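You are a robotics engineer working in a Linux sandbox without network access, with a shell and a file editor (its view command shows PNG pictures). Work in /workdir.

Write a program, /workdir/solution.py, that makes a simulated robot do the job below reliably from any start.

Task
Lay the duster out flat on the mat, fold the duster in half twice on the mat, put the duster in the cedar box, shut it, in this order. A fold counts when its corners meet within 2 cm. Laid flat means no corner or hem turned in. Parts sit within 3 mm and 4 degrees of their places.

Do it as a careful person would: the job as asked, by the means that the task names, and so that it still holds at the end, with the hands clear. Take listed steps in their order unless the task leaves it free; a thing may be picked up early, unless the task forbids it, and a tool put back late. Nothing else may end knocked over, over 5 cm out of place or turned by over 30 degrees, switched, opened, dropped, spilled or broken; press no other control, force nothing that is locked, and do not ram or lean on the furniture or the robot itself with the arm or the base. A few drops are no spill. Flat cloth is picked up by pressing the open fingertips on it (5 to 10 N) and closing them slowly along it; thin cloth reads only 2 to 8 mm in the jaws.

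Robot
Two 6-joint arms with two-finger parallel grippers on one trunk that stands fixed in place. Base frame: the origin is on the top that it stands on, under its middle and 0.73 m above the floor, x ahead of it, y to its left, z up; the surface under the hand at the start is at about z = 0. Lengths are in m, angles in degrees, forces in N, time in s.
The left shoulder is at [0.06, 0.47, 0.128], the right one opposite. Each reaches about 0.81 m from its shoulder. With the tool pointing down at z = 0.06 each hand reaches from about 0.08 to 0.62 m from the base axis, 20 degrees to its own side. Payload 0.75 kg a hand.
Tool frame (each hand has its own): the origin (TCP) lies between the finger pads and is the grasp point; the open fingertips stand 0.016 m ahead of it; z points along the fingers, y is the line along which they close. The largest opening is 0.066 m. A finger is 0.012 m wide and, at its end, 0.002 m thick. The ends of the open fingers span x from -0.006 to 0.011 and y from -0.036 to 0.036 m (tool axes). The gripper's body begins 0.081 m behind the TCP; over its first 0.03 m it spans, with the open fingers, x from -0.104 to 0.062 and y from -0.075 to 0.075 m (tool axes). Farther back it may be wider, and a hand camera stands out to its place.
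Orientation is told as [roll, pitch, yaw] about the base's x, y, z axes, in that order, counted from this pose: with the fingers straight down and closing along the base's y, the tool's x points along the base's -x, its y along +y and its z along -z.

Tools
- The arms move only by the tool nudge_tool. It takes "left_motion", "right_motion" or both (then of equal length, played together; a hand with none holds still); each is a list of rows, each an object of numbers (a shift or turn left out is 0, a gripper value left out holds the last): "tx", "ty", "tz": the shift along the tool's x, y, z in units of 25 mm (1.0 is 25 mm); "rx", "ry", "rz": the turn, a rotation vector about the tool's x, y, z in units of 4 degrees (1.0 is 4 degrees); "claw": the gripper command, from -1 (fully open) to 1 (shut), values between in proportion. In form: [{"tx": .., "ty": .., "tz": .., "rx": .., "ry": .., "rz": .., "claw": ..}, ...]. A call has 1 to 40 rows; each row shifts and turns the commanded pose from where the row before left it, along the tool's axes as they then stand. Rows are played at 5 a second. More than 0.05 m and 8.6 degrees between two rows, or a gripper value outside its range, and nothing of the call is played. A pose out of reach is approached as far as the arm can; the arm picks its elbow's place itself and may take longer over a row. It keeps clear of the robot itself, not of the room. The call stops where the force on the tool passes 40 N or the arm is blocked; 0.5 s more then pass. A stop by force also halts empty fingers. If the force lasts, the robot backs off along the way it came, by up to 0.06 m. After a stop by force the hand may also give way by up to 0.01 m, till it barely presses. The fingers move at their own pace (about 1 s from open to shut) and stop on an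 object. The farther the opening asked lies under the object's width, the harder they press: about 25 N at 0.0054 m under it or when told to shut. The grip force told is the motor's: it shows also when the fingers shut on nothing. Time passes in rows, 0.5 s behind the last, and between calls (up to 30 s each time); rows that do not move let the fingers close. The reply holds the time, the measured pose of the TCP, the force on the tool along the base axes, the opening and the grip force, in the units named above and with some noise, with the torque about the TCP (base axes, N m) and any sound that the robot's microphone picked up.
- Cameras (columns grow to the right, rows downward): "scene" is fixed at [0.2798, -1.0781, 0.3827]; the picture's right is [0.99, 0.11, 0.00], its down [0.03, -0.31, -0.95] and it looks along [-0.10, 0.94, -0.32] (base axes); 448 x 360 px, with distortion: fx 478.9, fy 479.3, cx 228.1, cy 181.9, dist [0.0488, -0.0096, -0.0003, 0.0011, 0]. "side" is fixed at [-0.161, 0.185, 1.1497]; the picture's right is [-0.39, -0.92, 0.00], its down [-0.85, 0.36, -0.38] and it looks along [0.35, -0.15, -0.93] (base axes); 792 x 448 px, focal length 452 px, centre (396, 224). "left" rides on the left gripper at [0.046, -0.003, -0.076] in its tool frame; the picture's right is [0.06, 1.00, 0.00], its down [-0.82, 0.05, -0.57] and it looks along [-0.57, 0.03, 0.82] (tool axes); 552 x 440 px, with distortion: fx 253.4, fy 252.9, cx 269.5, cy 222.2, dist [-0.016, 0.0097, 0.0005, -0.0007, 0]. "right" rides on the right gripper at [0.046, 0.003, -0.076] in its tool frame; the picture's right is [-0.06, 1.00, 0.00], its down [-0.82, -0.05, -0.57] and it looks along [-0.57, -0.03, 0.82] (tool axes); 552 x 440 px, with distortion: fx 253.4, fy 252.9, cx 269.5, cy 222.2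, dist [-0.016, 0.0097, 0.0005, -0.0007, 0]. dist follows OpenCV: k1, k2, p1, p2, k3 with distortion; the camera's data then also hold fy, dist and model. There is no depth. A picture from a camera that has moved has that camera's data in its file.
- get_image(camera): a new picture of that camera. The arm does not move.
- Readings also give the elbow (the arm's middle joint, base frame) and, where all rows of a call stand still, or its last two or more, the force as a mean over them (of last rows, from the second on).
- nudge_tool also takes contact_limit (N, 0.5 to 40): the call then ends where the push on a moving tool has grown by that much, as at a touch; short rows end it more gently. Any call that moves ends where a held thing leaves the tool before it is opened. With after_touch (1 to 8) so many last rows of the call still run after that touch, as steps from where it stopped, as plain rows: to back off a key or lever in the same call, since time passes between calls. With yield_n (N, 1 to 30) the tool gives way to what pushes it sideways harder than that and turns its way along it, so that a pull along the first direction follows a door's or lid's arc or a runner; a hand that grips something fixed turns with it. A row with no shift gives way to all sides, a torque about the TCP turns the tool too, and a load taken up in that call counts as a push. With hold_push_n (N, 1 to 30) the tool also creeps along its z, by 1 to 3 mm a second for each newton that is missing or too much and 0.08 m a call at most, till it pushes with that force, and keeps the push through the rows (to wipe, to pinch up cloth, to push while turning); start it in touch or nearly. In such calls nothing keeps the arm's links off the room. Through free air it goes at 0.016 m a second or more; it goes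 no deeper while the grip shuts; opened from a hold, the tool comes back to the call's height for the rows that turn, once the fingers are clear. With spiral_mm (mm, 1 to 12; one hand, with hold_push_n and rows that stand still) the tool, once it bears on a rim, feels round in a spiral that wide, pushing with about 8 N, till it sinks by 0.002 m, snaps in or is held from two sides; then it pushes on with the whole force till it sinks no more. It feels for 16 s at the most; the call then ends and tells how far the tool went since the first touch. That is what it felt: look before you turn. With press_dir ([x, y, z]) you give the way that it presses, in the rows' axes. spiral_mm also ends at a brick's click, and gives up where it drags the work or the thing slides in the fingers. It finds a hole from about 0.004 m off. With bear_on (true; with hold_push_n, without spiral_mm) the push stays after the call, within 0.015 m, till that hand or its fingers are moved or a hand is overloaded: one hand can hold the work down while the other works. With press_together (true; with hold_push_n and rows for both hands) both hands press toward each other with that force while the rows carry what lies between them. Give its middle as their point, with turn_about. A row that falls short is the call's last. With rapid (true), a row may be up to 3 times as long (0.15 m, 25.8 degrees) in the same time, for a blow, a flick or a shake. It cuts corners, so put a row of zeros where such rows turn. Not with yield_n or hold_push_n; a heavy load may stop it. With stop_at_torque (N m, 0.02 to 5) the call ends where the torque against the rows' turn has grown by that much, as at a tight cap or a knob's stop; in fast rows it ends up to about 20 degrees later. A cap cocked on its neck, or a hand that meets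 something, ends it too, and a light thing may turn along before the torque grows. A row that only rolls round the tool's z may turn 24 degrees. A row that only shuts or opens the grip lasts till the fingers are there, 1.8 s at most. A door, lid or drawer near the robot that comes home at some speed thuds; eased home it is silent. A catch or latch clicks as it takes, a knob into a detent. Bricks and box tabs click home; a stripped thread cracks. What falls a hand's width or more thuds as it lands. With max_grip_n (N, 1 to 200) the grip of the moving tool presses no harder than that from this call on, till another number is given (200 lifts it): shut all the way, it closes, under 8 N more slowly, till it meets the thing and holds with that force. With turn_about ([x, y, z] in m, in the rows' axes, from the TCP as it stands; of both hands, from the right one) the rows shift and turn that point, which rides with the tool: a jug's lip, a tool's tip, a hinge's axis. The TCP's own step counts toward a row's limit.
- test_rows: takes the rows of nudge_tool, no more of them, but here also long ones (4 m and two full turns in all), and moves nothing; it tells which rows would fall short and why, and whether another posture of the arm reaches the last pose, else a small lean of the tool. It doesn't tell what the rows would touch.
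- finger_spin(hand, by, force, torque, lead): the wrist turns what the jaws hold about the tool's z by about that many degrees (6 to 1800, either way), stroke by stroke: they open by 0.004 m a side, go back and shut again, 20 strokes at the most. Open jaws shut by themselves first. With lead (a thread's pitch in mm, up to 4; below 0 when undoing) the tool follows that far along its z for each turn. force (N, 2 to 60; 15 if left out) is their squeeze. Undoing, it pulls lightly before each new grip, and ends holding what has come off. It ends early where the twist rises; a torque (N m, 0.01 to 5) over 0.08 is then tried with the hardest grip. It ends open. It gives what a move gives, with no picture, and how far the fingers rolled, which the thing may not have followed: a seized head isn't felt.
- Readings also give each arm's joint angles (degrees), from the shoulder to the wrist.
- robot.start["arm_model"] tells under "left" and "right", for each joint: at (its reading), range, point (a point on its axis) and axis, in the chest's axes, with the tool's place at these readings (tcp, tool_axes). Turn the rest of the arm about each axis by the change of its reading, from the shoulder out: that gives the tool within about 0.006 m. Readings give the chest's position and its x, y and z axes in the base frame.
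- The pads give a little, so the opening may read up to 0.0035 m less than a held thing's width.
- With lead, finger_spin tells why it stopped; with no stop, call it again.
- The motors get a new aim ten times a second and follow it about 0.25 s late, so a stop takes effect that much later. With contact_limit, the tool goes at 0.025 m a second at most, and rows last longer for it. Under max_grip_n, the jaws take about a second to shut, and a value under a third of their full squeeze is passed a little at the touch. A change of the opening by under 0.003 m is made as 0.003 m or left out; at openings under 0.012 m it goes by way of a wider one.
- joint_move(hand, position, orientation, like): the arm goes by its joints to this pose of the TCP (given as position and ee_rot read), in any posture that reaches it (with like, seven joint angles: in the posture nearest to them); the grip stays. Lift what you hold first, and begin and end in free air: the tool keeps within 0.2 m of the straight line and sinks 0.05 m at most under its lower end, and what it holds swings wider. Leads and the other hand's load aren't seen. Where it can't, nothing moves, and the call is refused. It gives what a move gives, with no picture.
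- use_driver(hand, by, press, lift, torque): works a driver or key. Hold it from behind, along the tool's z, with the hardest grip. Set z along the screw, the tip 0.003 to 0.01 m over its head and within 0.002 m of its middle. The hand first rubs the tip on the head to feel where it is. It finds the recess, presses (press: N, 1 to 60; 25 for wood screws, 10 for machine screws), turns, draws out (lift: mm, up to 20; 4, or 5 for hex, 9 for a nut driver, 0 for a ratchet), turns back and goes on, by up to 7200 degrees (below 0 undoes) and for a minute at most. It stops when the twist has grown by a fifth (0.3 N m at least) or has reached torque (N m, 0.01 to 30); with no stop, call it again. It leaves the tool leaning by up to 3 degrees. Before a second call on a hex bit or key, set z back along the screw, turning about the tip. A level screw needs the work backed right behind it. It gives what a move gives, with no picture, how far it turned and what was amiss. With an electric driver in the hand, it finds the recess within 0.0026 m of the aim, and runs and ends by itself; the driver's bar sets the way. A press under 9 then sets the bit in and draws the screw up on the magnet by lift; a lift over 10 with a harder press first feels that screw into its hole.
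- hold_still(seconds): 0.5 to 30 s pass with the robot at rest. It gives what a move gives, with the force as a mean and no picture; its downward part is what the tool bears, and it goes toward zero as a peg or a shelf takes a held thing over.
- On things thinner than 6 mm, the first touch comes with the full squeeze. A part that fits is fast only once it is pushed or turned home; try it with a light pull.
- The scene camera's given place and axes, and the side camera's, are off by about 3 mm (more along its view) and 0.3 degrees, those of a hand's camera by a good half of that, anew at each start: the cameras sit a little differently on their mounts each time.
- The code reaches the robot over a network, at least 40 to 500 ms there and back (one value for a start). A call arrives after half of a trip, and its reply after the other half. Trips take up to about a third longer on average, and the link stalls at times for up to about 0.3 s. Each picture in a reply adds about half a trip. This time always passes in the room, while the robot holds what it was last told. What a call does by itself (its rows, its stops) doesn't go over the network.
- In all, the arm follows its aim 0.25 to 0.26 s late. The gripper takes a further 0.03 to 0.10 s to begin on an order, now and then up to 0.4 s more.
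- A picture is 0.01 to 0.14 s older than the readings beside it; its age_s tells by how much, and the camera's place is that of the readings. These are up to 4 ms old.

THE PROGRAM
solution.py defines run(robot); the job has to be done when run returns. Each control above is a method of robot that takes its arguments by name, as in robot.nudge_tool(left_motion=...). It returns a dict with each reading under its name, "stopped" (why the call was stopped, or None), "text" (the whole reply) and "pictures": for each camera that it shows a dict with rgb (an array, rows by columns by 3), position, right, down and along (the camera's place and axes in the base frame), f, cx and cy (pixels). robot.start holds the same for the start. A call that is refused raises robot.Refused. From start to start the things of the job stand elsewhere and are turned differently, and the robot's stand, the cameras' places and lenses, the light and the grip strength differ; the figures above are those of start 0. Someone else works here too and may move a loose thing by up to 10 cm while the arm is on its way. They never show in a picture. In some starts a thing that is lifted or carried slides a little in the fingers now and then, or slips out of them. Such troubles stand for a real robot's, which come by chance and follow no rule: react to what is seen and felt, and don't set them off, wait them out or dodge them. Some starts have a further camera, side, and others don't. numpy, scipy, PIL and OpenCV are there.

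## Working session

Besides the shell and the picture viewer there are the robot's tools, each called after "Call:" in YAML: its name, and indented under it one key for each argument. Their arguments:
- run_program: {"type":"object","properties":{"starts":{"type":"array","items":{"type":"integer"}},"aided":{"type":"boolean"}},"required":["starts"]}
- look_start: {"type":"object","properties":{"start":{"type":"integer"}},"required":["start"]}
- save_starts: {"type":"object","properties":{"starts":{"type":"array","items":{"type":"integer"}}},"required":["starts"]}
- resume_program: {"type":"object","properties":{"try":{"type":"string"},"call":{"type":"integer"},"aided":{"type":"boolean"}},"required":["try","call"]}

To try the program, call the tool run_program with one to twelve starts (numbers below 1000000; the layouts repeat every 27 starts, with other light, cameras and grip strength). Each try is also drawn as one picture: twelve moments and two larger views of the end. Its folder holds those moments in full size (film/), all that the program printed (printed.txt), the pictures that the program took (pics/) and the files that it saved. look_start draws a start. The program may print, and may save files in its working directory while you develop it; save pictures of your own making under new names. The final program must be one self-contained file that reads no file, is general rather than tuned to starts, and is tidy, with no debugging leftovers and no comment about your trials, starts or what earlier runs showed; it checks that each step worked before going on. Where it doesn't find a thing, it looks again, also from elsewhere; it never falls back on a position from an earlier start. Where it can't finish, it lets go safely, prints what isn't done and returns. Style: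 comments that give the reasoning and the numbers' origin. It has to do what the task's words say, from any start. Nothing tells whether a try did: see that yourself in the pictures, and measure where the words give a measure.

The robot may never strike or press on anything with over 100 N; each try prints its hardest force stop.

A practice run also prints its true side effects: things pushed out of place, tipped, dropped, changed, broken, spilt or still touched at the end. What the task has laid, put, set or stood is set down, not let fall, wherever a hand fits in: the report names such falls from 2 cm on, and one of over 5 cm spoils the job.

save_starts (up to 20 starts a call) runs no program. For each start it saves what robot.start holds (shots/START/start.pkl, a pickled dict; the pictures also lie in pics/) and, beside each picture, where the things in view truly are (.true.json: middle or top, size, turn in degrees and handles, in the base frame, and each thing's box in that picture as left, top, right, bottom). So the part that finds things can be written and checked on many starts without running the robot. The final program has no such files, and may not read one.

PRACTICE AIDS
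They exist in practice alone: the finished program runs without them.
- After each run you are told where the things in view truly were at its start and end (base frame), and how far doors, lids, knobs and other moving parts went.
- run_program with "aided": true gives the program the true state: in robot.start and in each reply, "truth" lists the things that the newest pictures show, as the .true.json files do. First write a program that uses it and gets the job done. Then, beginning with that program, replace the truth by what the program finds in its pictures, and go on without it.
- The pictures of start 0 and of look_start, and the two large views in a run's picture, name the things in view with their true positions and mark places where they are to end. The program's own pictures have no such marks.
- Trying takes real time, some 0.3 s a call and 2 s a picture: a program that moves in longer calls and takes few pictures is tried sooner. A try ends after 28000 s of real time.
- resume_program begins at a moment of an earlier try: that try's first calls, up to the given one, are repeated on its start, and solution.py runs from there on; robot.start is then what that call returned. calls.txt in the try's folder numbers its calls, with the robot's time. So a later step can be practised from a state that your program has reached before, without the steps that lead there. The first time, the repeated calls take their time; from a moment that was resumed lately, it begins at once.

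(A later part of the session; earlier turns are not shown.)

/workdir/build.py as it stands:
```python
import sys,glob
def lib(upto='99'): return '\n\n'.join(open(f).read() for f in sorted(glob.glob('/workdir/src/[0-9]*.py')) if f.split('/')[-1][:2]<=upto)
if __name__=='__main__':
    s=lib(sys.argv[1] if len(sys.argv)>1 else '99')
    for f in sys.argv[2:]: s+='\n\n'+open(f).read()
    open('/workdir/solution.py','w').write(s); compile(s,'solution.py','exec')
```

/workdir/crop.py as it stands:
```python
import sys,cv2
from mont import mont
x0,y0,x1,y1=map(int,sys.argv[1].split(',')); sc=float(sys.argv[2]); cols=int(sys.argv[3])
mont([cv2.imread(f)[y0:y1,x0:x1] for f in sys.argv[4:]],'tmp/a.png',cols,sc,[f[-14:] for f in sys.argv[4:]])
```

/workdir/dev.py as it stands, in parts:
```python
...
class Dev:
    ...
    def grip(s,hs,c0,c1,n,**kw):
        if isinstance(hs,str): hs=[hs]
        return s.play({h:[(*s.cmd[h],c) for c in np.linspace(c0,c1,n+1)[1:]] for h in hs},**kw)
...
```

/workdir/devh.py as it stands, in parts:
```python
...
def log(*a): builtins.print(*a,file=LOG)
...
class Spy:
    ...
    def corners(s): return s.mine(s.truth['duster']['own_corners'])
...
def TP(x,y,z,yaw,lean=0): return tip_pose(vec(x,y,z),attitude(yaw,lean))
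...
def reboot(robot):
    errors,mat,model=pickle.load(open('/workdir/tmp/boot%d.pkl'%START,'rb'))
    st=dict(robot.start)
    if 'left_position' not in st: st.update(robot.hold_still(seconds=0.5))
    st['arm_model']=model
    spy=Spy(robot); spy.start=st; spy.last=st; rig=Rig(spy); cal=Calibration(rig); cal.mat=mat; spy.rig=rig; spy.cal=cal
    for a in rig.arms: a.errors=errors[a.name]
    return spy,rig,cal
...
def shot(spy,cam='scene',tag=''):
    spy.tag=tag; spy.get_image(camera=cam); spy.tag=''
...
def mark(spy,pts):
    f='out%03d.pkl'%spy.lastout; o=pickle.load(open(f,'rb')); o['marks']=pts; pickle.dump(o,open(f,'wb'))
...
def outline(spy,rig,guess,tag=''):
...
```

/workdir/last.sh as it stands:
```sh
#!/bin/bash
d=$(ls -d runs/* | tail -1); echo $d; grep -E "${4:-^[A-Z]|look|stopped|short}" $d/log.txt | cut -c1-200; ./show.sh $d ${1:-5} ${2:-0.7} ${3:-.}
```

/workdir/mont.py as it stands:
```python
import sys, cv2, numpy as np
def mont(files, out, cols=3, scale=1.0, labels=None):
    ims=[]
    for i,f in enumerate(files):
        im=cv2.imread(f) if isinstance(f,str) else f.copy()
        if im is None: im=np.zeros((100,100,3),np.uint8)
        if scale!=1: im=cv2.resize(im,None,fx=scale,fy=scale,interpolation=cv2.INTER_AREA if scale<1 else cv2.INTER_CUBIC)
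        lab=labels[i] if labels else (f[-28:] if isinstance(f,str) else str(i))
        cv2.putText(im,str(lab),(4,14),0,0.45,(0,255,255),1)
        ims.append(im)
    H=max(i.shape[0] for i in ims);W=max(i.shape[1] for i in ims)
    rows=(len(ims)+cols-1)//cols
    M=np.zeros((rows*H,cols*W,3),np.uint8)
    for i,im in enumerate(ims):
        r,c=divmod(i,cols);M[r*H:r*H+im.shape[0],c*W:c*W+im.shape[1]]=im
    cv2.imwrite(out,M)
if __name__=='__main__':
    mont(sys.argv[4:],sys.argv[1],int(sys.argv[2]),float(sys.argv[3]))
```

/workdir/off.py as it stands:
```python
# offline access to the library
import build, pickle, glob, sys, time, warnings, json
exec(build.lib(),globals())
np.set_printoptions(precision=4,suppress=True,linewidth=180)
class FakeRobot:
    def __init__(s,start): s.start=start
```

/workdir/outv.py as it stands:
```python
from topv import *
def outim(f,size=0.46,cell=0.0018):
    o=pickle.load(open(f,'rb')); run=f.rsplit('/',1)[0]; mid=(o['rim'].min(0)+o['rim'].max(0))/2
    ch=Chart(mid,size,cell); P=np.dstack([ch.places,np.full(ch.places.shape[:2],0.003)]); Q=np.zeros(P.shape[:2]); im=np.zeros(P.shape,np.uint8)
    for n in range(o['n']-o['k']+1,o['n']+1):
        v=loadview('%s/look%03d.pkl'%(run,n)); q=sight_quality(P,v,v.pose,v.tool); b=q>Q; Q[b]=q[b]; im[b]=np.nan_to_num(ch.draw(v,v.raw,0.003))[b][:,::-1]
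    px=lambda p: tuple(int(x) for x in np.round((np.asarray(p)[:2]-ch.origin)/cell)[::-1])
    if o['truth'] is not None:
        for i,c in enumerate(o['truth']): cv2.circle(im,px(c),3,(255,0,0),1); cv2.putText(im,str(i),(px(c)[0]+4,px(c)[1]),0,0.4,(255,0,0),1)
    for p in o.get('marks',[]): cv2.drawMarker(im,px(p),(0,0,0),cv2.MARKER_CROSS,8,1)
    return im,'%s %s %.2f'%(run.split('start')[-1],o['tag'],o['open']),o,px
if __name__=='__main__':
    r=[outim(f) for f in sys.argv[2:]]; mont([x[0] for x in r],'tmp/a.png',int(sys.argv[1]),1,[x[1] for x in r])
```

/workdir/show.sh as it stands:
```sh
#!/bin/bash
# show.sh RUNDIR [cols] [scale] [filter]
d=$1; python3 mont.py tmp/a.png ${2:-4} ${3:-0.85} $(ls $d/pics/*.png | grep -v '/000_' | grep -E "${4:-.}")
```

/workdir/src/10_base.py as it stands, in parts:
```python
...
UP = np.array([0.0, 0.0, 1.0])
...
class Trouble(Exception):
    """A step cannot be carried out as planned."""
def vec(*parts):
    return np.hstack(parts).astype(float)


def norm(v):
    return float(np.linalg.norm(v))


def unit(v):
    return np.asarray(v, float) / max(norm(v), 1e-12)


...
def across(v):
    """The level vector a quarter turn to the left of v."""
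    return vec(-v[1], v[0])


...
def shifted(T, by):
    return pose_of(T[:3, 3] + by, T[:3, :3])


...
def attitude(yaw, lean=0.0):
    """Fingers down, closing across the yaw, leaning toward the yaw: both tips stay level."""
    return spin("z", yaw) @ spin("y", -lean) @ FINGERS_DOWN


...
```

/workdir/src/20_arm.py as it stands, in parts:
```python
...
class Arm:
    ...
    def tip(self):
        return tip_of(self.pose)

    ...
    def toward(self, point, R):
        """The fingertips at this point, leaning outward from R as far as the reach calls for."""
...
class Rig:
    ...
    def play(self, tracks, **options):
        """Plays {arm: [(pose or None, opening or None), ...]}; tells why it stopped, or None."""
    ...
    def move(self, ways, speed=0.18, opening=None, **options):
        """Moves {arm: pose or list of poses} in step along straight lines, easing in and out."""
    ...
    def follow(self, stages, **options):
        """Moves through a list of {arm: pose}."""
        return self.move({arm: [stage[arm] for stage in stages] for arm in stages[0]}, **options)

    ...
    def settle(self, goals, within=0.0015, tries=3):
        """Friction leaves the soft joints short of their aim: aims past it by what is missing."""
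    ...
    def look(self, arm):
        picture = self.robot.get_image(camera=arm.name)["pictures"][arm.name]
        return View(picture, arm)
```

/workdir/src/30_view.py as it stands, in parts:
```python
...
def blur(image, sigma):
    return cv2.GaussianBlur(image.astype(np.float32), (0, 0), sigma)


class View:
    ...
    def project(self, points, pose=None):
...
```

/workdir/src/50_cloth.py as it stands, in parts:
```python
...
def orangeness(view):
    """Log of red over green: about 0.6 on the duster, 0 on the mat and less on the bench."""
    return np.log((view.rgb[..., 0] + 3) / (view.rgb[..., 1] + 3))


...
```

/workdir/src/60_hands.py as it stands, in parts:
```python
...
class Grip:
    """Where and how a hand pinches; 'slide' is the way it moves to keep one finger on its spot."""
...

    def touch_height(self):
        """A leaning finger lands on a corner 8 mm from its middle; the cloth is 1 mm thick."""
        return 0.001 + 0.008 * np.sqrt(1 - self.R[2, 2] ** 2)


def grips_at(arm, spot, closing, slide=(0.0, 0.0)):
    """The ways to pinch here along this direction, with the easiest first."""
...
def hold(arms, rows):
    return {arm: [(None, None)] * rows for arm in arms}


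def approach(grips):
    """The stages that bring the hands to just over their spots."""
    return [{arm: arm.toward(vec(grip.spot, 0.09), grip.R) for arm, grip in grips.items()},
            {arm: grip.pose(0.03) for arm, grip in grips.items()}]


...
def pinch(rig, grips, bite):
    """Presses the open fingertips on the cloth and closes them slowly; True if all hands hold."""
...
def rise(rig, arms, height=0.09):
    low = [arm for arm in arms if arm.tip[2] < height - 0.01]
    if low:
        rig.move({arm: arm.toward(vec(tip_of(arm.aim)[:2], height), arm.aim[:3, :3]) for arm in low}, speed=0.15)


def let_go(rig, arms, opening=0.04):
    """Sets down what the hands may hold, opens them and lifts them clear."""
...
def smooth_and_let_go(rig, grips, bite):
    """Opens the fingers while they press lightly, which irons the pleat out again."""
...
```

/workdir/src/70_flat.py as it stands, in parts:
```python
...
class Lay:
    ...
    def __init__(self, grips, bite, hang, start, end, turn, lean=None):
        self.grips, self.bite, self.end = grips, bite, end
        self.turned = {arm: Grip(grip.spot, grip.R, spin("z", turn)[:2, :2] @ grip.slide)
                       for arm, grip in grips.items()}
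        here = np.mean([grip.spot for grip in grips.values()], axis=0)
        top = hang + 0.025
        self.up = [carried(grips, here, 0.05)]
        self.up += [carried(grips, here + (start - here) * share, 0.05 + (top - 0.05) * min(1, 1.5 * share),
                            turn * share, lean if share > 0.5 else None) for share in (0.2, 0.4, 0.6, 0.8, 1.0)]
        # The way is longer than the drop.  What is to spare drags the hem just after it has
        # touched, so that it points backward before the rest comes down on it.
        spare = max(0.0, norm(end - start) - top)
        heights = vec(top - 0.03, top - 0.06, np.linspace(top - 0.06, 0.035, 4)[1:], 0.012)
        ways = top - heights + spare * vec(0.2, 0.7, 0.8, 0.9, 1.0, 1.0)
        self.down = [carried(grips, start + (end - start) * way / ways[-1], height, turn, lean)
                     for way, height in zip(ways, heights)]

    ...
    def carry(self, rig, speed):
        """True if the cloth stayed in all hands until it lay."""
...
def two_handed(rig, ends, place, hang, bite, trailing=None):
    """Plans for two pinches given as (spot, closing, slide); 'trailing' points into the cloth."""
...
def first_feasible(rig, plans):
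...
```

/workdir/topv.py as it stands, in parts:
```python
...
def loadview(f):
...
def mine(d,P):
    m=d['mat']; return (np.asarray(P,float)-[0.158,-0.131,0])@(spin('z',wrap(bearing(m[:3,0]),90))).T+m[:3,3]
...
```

```bash
cd /workdir && cat >> src/60_hands.py <<'E'


def wipe(rig, strokes, push=3.5):
    """Drags shut fingertips over the cloth; strokes are {arm: (grip, shift)}."""
    grips = {arm: grip for arm, (grip, _) in strokes.items()}
    stages = approach(grips)
    if rig.follow(stages, speed=0.22, opening=0.0):
        raise Trouble("the way to the duster is blocked")
    rig.settle(stages[-1], within=0.002, tries=1)
    rig.move({arm: shifted(arm.aim, UP * (grip.touch_height() - arm.tip[2])) for arm, grip in grips.items()},
             speed=0.05)
    rows = int(max(norm(shift) for _, shift in strokes.values()) / 0.006) + 2
    rig.play({arm: [(shifted(arm.aim, vec(shift, 0) * share), None) for share in vec(0, np.linspace(0, 1, rows))]
              for arm, (_, shift) in strokes.items()}, hold_push_n=push)
    rise(rig, grips)
E
cat > exp.py <<'E'
def main(robot):
    spy,rig,cal=reboot(robot); L,R=rig.left,rig.right
    spy.lastview=rig.look(R); c=spy.corners()[:,:2]
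    miss=c[0]+c[2]-c[1]; d=unit(c[1]-miss); p=(miss+c[3])/2+d*0.008
    rig.move({R:R.toward(vec(0.2,-0.3,0.2),attitude(45,0))})
    q=c[1]-d*0.04
    wipe(rig,{L:(next(grips_at(L,p,across(d))),d*0.05),R:(next(grips_at(R,q,across(d))),d*0.05)})
    rig.move({L:TP(0.25,0.25,0.2,-60,0),R:R.toward(vec(0.27,-0.27,0.2),attitude(45,0))},speed=0.24,opening=0.066)
    outline(spy,rig,c.mean(0),'w'); mark(spy,[p,q])
E
python3 build.py 70 devh.py exp.py; tail -1 runs/030_start2/calls.txt;  tail -1 runs/030_start1/calls.txt
```

```text
98 205.6 s get_image
99 204.2 s get_image
```

Call:
resume_program:
  try: "030_start2"
  call: 98
  aided: true

```text
start 2: the program ran to its end; ended at 228 s after 12 calls; force stops 0; side effects: duster is still touched; picture: runs/031_start2/film.png
truly, at the start (base frame, m): duster middle [0.329, -0.473, 0.015], its own corners [[0.402, -0.538, 0.001], [0.339, -0.585, 0.001], [0.266, -0.367, 0.001], [0.412, -0.475, 0.01]], 36% lying open; mat top [0.158, -0.131, 0.0], turned 90.0 degrees; duster box top [0.288, 0.204, 0.017], turned -180.0 degrees; cedar lid middle [0.063, 0.204, 0.027], turned -90.0 degrees; cedar box middle [0.288, 0.204, 0.035], turned -90.0 degrees; cedar box job board middle [0.183, 0.204, 0.006], turned -90.0 degrees
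truly, at the end (base frame, m): duster middle [0.166, -0.146, 0.002], its own corners [[0.319, -0.258, 0.002], [0.052, -0.303, 0.001], [0.03, -0.035, 0.002], [0.245, -0.032, 0.001]], 95% lying open; mat top [0.158, -0.131, 0.0], turned 90.0 degrees; duster box top [0.288, 0.204, 0.017], turned -180.0 degrees; cedar lid middle [0.063, 0.204, 0.027], turned -90.0 degrees; cedar box middle [0.288, 0.204, 0.035], turned -90.0 degrees; cedar box job board middle [0.183, 0.204, 0.006], turned -90.0 degrees
```

```bash
cd /workdir; cut -c1-170 runs/031_start2/log.txt | tail -22;  python3 outv.py 3 runs/031_start2/out*.pkl
```

```text
 #1 look 1 right  ([[0.345, -0.223, 0.001], [0.079, -0.266, 0.001], [0.045, -0.013, 0.015], [0.271, 0.002, 0.001]], 0.94, 0.015)
 #2 t208.0 r 8 [0.1994, -0.2989, 0.2176] [-0.6, 0.9, 50.2] F [4.2, 6.5, 5.3] w 0.0661 0.0   
 #3 t211.0 l 12 [0.2926, 0.0164, 0.057] [-1.3, -0.2, -125.7] F [1.2, -0.6, 4.5] w 0.0 25.8   
 #3 t211.0 r 12 [0.1087, -0.2308, 0.0517] [-1.1, -0.2, 57.4] F [-0.3, 1.7, 4.2] w 0.0 23.7   
 #4 t212.0 l 2 [0.2899, 0.0166, 0.0488] [-2.0, -0.2, -125.7] F [0.5, -1.6, 4.5] w 0.0 25.7   
 #4 t212.0 r 2 [0.1068, -0.2361, 0.0463] [-1.3, 0.6, 57.1] F [0.7, 1.3, 5.8] w 0.0 23.7   
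 #5 t213.6 l 5 [0.2896, 0.0157, 0.0213] [-2.0, -0.2, -125.7] F [1.0, -0.9, 4.4] w 0.0 25.7   
 #5 t213.6 r 5 [0.1073, -0.2346, 0.0176] [-1.1, 0.5, 57.2] F [0.4, 1.1, 5.8] w 0.0 23.9   
 #6 t216.4 l 11 [0.268, -0.0164, 0.0185] [-2.3, 0.3, -124.8] F [-4.6, 15.1, 1.0] w 0.0 26.2 {'hold_push_n': 3.5}  
 #6 t216.4 r 11 [0.0788, -0.2694, 0.0164] [-0.8, -0.3, 57.0] F [2.8, 8.7, 9.6] w 0.0 23.4 {'hold_push_n': 3.5}  
 #7 t218.0 l 5 [0.2575, -0.0188, 0.0892] [-3.8, 1.0, -125.8] F [2.1, -2.6, -5.4] w 0.0 25.8   
 #7 t218.0 r 5 [0.078, -0.2783, 0.0984] [-1.7, 1.5, 57.1] F [0.3, -0.3, -7.5] w 0.0 23.6   
 #8 t220.8 l 11 [0.24, 0.2472, 0.2107] [-1.9, 1.1, -59.1] F [5.8, -7.6, 1.7] w 0.0661 0.0   
 #8 t220.8 r 11 [0.2636, -0.2764, 0.2076] [-1.0, 2.6, 50.4] F [-6.2, -5.5, -6.6] w 0.0661 0.1   
 #9 t223.4 r 8 [0.1883, -0.2632, 0.3048] [0.1, -6.7, 94.3] F [0.6, 0.6, -7.1] w 0.0661 0.1   
 #10 look 2 right w.0 ([[0.319, -0.258, 0.002], [0.052, -0.303, 0.001], [0.03, -0.035, 0.002], [0.245, -0.032, 0.001]], 0.95, 0.018)
 #11 t227.7 r 15 [0.173, -0.2425, 0.3089] [-0.3, 28.2, 4.8] F [-4.4, -3.1, -4.3] w 0.0661 0.0   
 #12 look 3 right w.1 ([[0.319, -0.258, 0.002], [0.052, -0.303, 0.001], [0.03, -0.035, 0.002], [0.245, -0.032, 0.001]], 0.95, 0.018)
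OUTLINE w 2 views open 0.98 cpu 0.8
```

```bash
cd /workdir && cat > exp.py <<'E'
def back(rig):
    L,R=rig.arms
    rig.move({L:TP(0.25,0.25,0.2,-60,0),R:R.toward(vec(0.27,-0.27,0.2),attitude(45,0))},speed=0.24,opening=0.066)
def main(robot):
    spy,rig,cal=reboot(robot); L,R=rig.left,rig.right; place=cal.mat[:2,3]+[0.06,0]
    spy.lastview=rig.look(R); c=spy.corners()[:,:2]
    along=unit(c[2]-c[1]); inn=-across(along)
    ends=[(c[2]-along*0.035+inn*0.022,along,-along),(c[1]+along*0.028+inn*0.012,along,along)]
    plan=first_feasible(rig,two_handed(rig,ends,place,0.245,0.044,None))
    ok=plan.carry(rig,0.4); log('ACT',ok); shot(spy); let_go(rig,rig.arms); back(rig); shot(spy)
    o=outline(spy,rig,place+[0.06,0],'inv')
    c=spy.corners()
    rig.move({R:R.toward(vec(c[3][:2]+[0.03,0.0],0.06),attitude(45,10))}); rig.look(R)
    back(rig)
E
python3 build.py 70 devh.py exp.py
```

```text
(no output)
```

Call:
resume_program:
  try: "030_start2"
  call: 98
  aided: true

```text
start 2: the program ran to its end; ended at 256 s after 29 calls; force stops 0; side effects: none; picture: runs/032_start2/film.png
truly, at the start (base frame, m): duster middle [0.329, -0.473, 0.015], its own corners [[0.402, -0.538, 0.001], [0.339, -0.585, 0.001], [0.266, -0.367, 0.001], [0.412, -0.475, 0.01]], 36% lying open; mat top [0.158, -0.131, 0.0], turned 90.0 degrees; duster box top [0.288, 0.204, 0.017], turned -180.0 degrees; cedar lid middle [0.063, 0.204, 0.027], turned -90.0 degrees; cedar box middle [0.288, 0.204, 0.035], turned -90.0 degrees; cedar box job board middle [0.183, 0.204, 0.006], turned -90.0 degrees
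truly, at the end (base frame, m): duster middle [0.328, -0.124, 0.003], its own corners [[0.193, -0.25, 0.005], [0.396, -0.262, 0.009], [0.377, -0.012, 0.009], [0.218, 0.012, 0.002]], 85% lying open; mat top [0.158, -0.131, 0.0], turned 90.0 degrees; duster box top [0.288, 0.204, 0.017], turned -180.0 degrees; cedar lid middle [0.063, 0.204, 0.027], turned -90.0 degrees; cedar box middle [0.288, 0.204, 0.035], turned -90.0 degrees; cedar box job board middle [0.183, 0.204, 0.006], turned -90.0 degrees
```

```bash
cd /workdir; ./last.sh 3 0.9 . '^[A-Z]|look|stopped'
```

```text
runs/032_start2
 #1 look 1 right  ([[0.345, -0.223, 0.001], [0.079, -0.266, 0.001], [0.045, -0.013, 0.015], [0.271, 0.002, 0.001]], 0.94, 0.015)
ACT True
 #18 look 2 scene  ([[0.193, -0.25, 0.005], [0.393, -0.236, 0.002], [0.371, -0.023, 0.021], [0.217, 0.012, 0.002]], 0.8, 0.036)
 #22 look 3 scene  ([[0.193, -0.25, 0.005], [0.396, -0.262, 0.009], [0.377, -0.012, 0.009], [0.218, 0.012, 0.002]], 0.85, 0.018)
 #24 look 4 right inv.0 ([[0.193, -0.25, 0.005], [0.396, -0.262, 0.009], [0.377, -0.012, 0.009], [0.218, 0.012, 0.002]], 0.85, 0.018)
 #26 look 5 right inv.1 ([[0.193, -0.25, 0.005], [0.396, -0.262, 0.009], [0.377, -0.012, 0.009], [0.218, 0.012, 0.002]], 0.85, 0.018)
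OUTLINE inv 2 views open 0.88 cpu 1.7
 #28 look 6 right  ([[0.193, -0.25, 0.005], [0.396, -0.262, 0.009], [0.377, -0.012, 0.009], [0.218, 0.012, 0.002]], 0.85, 0.018)
```

View /workdir/tmp/a.png

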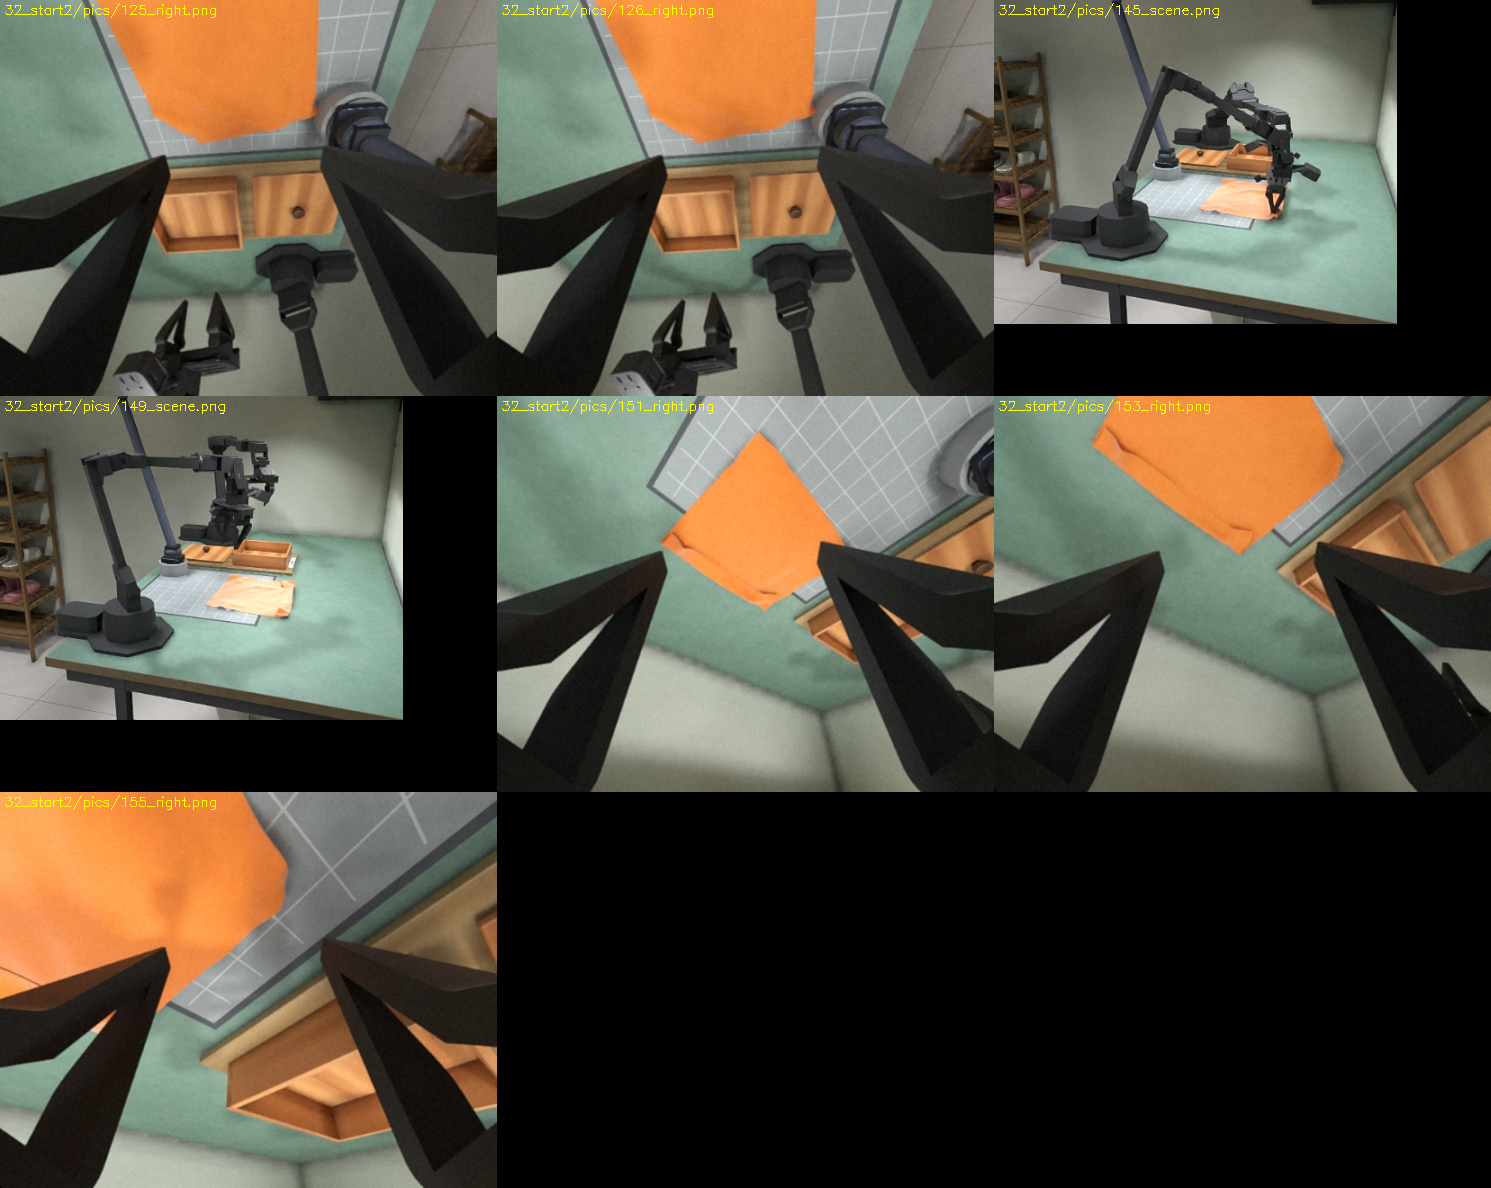

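```bash
cd /workdir && cat >> devh.py <<'E'
def back(rig):
    L,R=rig.arms
    rig.move({L:TP(0.25,0.25,0.2,-60,0),R:R.toward(vec(0.27,-0.27,0.2),attitude(45,0))},speed=0.24,opening=0.066)
def sides(spy):
    c=spy.corners(); log('SIDES',[int(1000*norm(c[i]-c[(i+1)%4])) for i in range(4)],'diag',int(1000*norm(c[0]-c[2])),int(1000*norm(c[1]-c[3])),np.round(c*1000).astype(int).tolist())
E
cat > exp.py <<'E'
def main(robot):
    spy,rig,cal=reboot(robot); L,R=rig.left,rig.right; place=cal.mat[:2,3]+[0.06,0]
    shot(spy); c=spy.corners()[:,:2]; sides(spy)
    along=unit(c[2]-c[1]); inn=-across(along)
    ends=[(c[2]-along*0.035+inn*0.022,along,-along),(c[1]+along*0.028+inn*0.012,along,along)]
    plan=first_feasible(rig,two_handed(rig,ends,place,0.245,0.044,inn))
    pinch(rig,plan.grips,0.044); rig.follow(plan.up); rig.play(hold(rig.arms,3)); shot(spy); sides(spy)
    for k in range(3):
        rig.follow(plan.down[k:k+1],speed=0.2); shot(spy); sides(spy)
    rig.follow(plan.down[3:],speed=0.2); shot(spy); sides(spy)
E
python3 build.py 70 devh.py exp.py
```

```text
(no output)
```

Call:
resume_program:
  try: "030_start2"
  call: 98
  aided: true

```text
start 2: the program ran to its end; ended at 243 s after 24 calls; force stops 0; side effects: duster is still touched; picture: runs/033_start2/film.png
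truly, at the start (base frame, m): duster middle [0.329, -0.473, 0.015], its own corners [[0.402, -0.538, 0.001], [0.339, -0.585, 0.001], [0.266, -0.367, 0.001], [0.412, -0.475, 0.01]], 36% lying open; mat top [0.158, -0.131, 0.0], turned 90.0 degrees; duster box top [0.288, 0.204, 0.017], turned -180.0 degrees; cedar lid middle [0.063, 0.204, 0.027], turned -90.0 degrees; cedar box middle [0.288, 0.204, 0.035], turned -90.0 degrees; cedar box job board middle [0.183, 0.204, 0.006], turned -90.0 degrees
truly, at the end (base frame, m): duster middle [0.208, -0.117, 0.007], its own corners [[0.342, -0.25, 0.002], [0.081, -0.213, 0.002], [0.066, -0.026, 0.004], [0.307, -0.015, 0.001]], 85% lying open; mat top [0.158, -0.131, 0.0], turned 90.0 degrees; duster box top [0.288, 0.204, 0.017], turned -180.0 degrees; cedar lid middle [0.063, 0.204, 0.027], turned -90.0 degrees; cedar box job board middle [0.183, 0.204, 0.006], turned -90.0 degrees; cedar box middle [0.288, 0.204, 0.035], turned -90.0 degrees
```

```bash
cd /workdir; grep SIDES runs/033_start2/log.txt; python3 crop.py 200,80,400,250 2 4 $(ls runs/033_start2/pics/*scene.png | tail -6)
```

```text
SIDES [269, 255, 226, 236] diag 366 329 [[349, -222, 1], [83, -264, 1], [49, -11, 15], [275, 4, 1]]
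SIDES [216, 143, 200, 230] diag 269 283 [[479, -224, 31], [440, -212, 244], [426, -69, 245], [451, 3, 60]]
SIDES [213, 147, 202, 222] diag 270 280 [[442, -215, 3], [393, -210, 211], [374, -64, 217], [418, 4, 31]]
SIDES [206, 156, 194, 219] diag 280 266 [[402, -248, 1], [313, -212, 184], [292, -57, 175], [375, -30, 1]]
SIDES [203, 163, 206, 216] diag 291 263 [[391, -245, 1], [240, -212, 133], [218, -50, 134], [374, -29, 1]]
SIDES [263, 186, 241, 237] diag 354 300 [[346, -249, 2], [85, -211, 2], [70, -25, 5], [311, -13, 1]]
```

View /workdir/tmp/a.png

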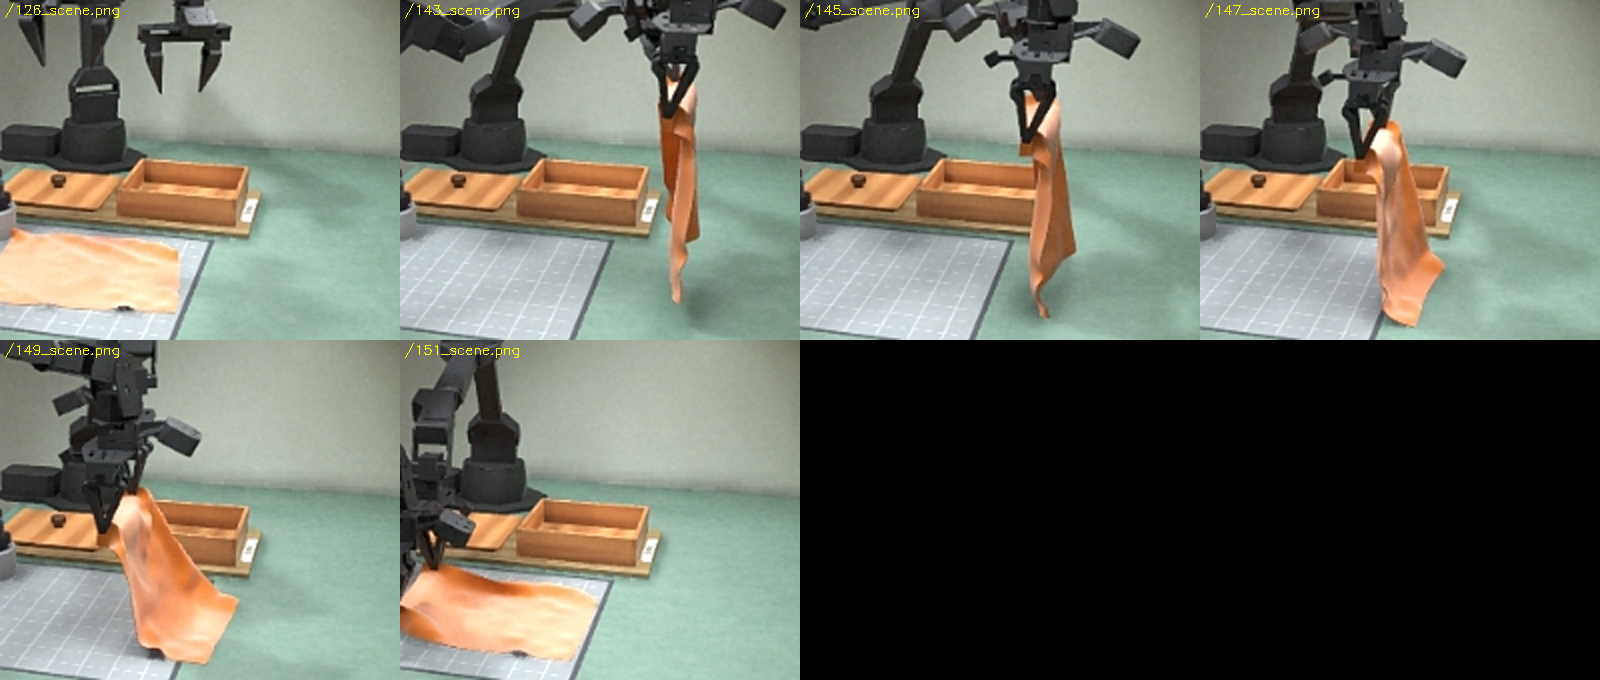

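```bash
cd /workdir && cat > t1.py <<'E'
from topv import *
ims=[]
for f in ['runs/032_start2/look006.pkl','runs/032_start2/look005.pkl','runs/032_start2/look001.pkl']:
    v=loadview(f); c=mine(v.d,v.d['truth']['duster']['own_corners']); p=v.project(c[3][None])[0].astype(int)
    g=blur(v.raw.astype(float).sum(2),1.0); m=orangeness(v)>0.3; lo,hi=np.percentile(g[m],[3,99])
    im=cv2.cvtColor(np.clip((g-lo)/(hi-lo)*200+30,0,255).astype(np.uint8),cv2.COLOR_GRAY2BGR); im[~m]=v.raw[~m][:,::-1]//2
    cv2.circle(im,tuple(p),2,(0,0,255),-1); r=90 if '006' in f else 45
    im=np.pad(im,((100,100),(100,100),(0,0)))[p[1]+100-r:p[1]+100+r,p[0]+100-r:p[0]+100+r]
    ims.append(cv2.resize(im,(400,400),interpolation=cv2.INTER_CUBIC))
mont(ims,'tmp/a.png',3)
E
python3 t1.py
```

```text
(no output)
```

View /workdir/tmp/a.png

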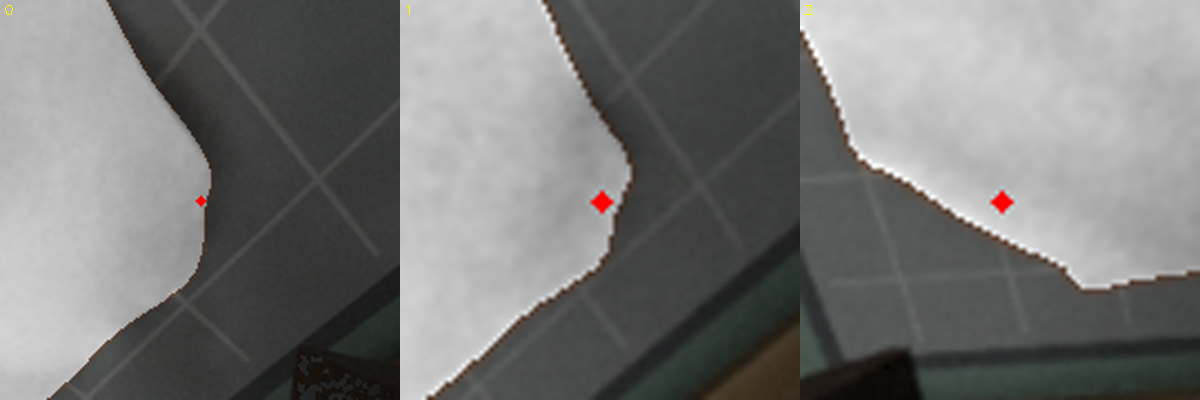

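```bash
cd /workdir && python3 - <<'P'
s=open('src/60_hands.py').read()
s=s.replace('''    def touch_height(self):''','''    def shut(self, bite):
        """The same grip once the fingers have closed."""
        return Grip(self.spot + self.slide * (bite - 0.008) / 2, self.R, self.slide)

    def touch_height(self):''')
open('src/60_hands.py','w').write(s)
s=open('src/70_flat.py').read()
s=s.replace('''        self.grips, self.bite, self.end = grips, bite, end
''','''        self.grips, self.bite, self.end = grips, bite, end
        grips = {arm: grip.shut(bite) for arm, grip in grips.items()}
''')
open('src/70_flat.py','w').write(s)
P
cat > exp.py <<'E'
def main(robot):
    spy,rig,cal=reboot(robot); L,R=rig.left,rig.right; place=cal.mat[:2,3]+[0.06,0]
    def state():
        shot(spy); sides(spy); c=spy.corners()[:,:2]; miss=c[0]+c[2]-c[1]; d=unit(c[1]-miss)
        return (miss+c[3])/2,d,min(norm(c[3]-c[0]),norm(c[3]-c[2]))>0.258
    p,d,ok=state()
    rig.move({R:R.toward(vec(0.3,-0.35,0.2),attitude(45,0))})
    # R1: ridge along the diagonal
    g=next(grips_at(L,p+d*0.035,across(d))); pinch(rig,{L:g},0.044); state()
    rig.move({L:L.toward(vec(g.spot+d*0.01,0.05),g.R)}); state()
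    rig.move({L:L.toward(vec(g.spot,0.012),g.R)}); smooth_and_let_go(rig,{L:g},0.044); p,d,ok=state()
    if ok: return
    # R2: pleat across the diagonal, lift, trail
    g=next(grips_at(L,p+d*0.055,d)); pinch(rig,{L:g},0.04); state()
    rig.move({L:L.toward(vec(g.spot,0.075),g.R)}); state()
    rig.move({L:[L.toward(vec(g.spot-d*0.03,0.075),g.R),L.toward(vec(g.spot+d*0.02,0.025),g.R),L.toward(vec(g.spot+d*0.04,0.012),g.R)]},speed=0.08); state()
    smooth_and_let_go(rig,{L:g},0.044); p,d,ok=state()
E
python3 build.py 70 devh.py exp.py
```

```text
(no output)
```

Call:
resume_program:
  try: "030_start2"
  call: 98
  aided: true

```text
start 2: the program ran to its end; ended at 257 s after 32 calls; force stops 0; side effects: none; picture: runs/034_start2/film.png
truly, at the start (base frame, m): duster middle [0.329, -0.473, 0.015], its own corners [[0.402, -0.538, 0.001], [0.339, -0.585, 0.001], [0.266, -0.367, 0.001], [0.412, -0.475, 0.01]], 36% lying open; mat top [0.158, -0.131, 0.0], turned 90.0 degrees; duster box top [0.288, 0.204, 0.017], turned -180.0 degrees; cedar lid middle [0.063, 0.204, 0.027], turned -90.0 degrees; cedar box middle [0.288, 0.204, 0.035], turned -90.0 degrees; cedar box job board middle [0.183, 0.204, 0.006], turned -90.0 degrees
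truly, at the end (base frame, m): duster middle [0.215, -0.061, 0.004], its own corners [[0.377, -0.153, 0.002], [0.117, -0.209, 0.001], [0.069, 0.046, 0.011], [0.269, 0.007, 0.013]], 75% lying open; mat top [0.158, -0.131, 0.0], turned 90.0 degrees; duster box top [0.288, 0.204, 0.017], turned -180.0 degrees; cedar lid middle [0.063, 0.204, 0.027], turned -90.0 degrees; cedar box middle [0.288, 0.204, 0.035], turned -90.0 degrees; cedar box job board middle [0.183, 0.204, 0.006], turned -90.0 degrees
```

```bash
cd /workdir; grep -E -A9 "CRASH" runs/034_start2/log.txt; grep SIDES runs/034_start2/log.txt; python3 crop.py 220,160,320,230 4 4 $(ls runs/034_start2/pics/*scene.png | tail -8)
```

```text
SIDES [269, 255, 226, 236] diag 366 329 [[349, -222, 1], [83, -264, 1], [49, -11, 15], [275, 4, 1]]
SIDES [274, 264, 230, 209] diag 363 322 [[360, -195, 2], [94, -262, 1], [52, -1, 11], [282, 0, 0]]
SIDES [274, 267, 227, 210] diag 360 326 [[360, -190, 1], [95, -262, 1], [54, 2, 10], [281, 6, 12]]
SIDES [270, 262, 226, 234] diag 365 334 [[359, -199, 2], [96, -261, 1], [50, -3, 13], [275, 21, 1]]
SIDES [269, 257, 216, 223] diag 369 307 [[364, -196, 3], [100, -248, 1], [54, 5, 13], [270, 8, 0]]
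SIDES [270, 262, 213, 196] diag 365 286 [[371, -170, 2], [109, -236, 1], [59, 22, 11], [271, -1, 20]]
SIDES [270, 262, 201, 189] diag 367 260 [[379, -159, 2], [115, -217, 1], [71, 42, 12], [267, -6, 14]]
SIDES [265, 259, 203, 193] diag 366 264 [[381, -152, 2], [121, -207, 1], [73, 48, 11], [273, 9, 13]]
```

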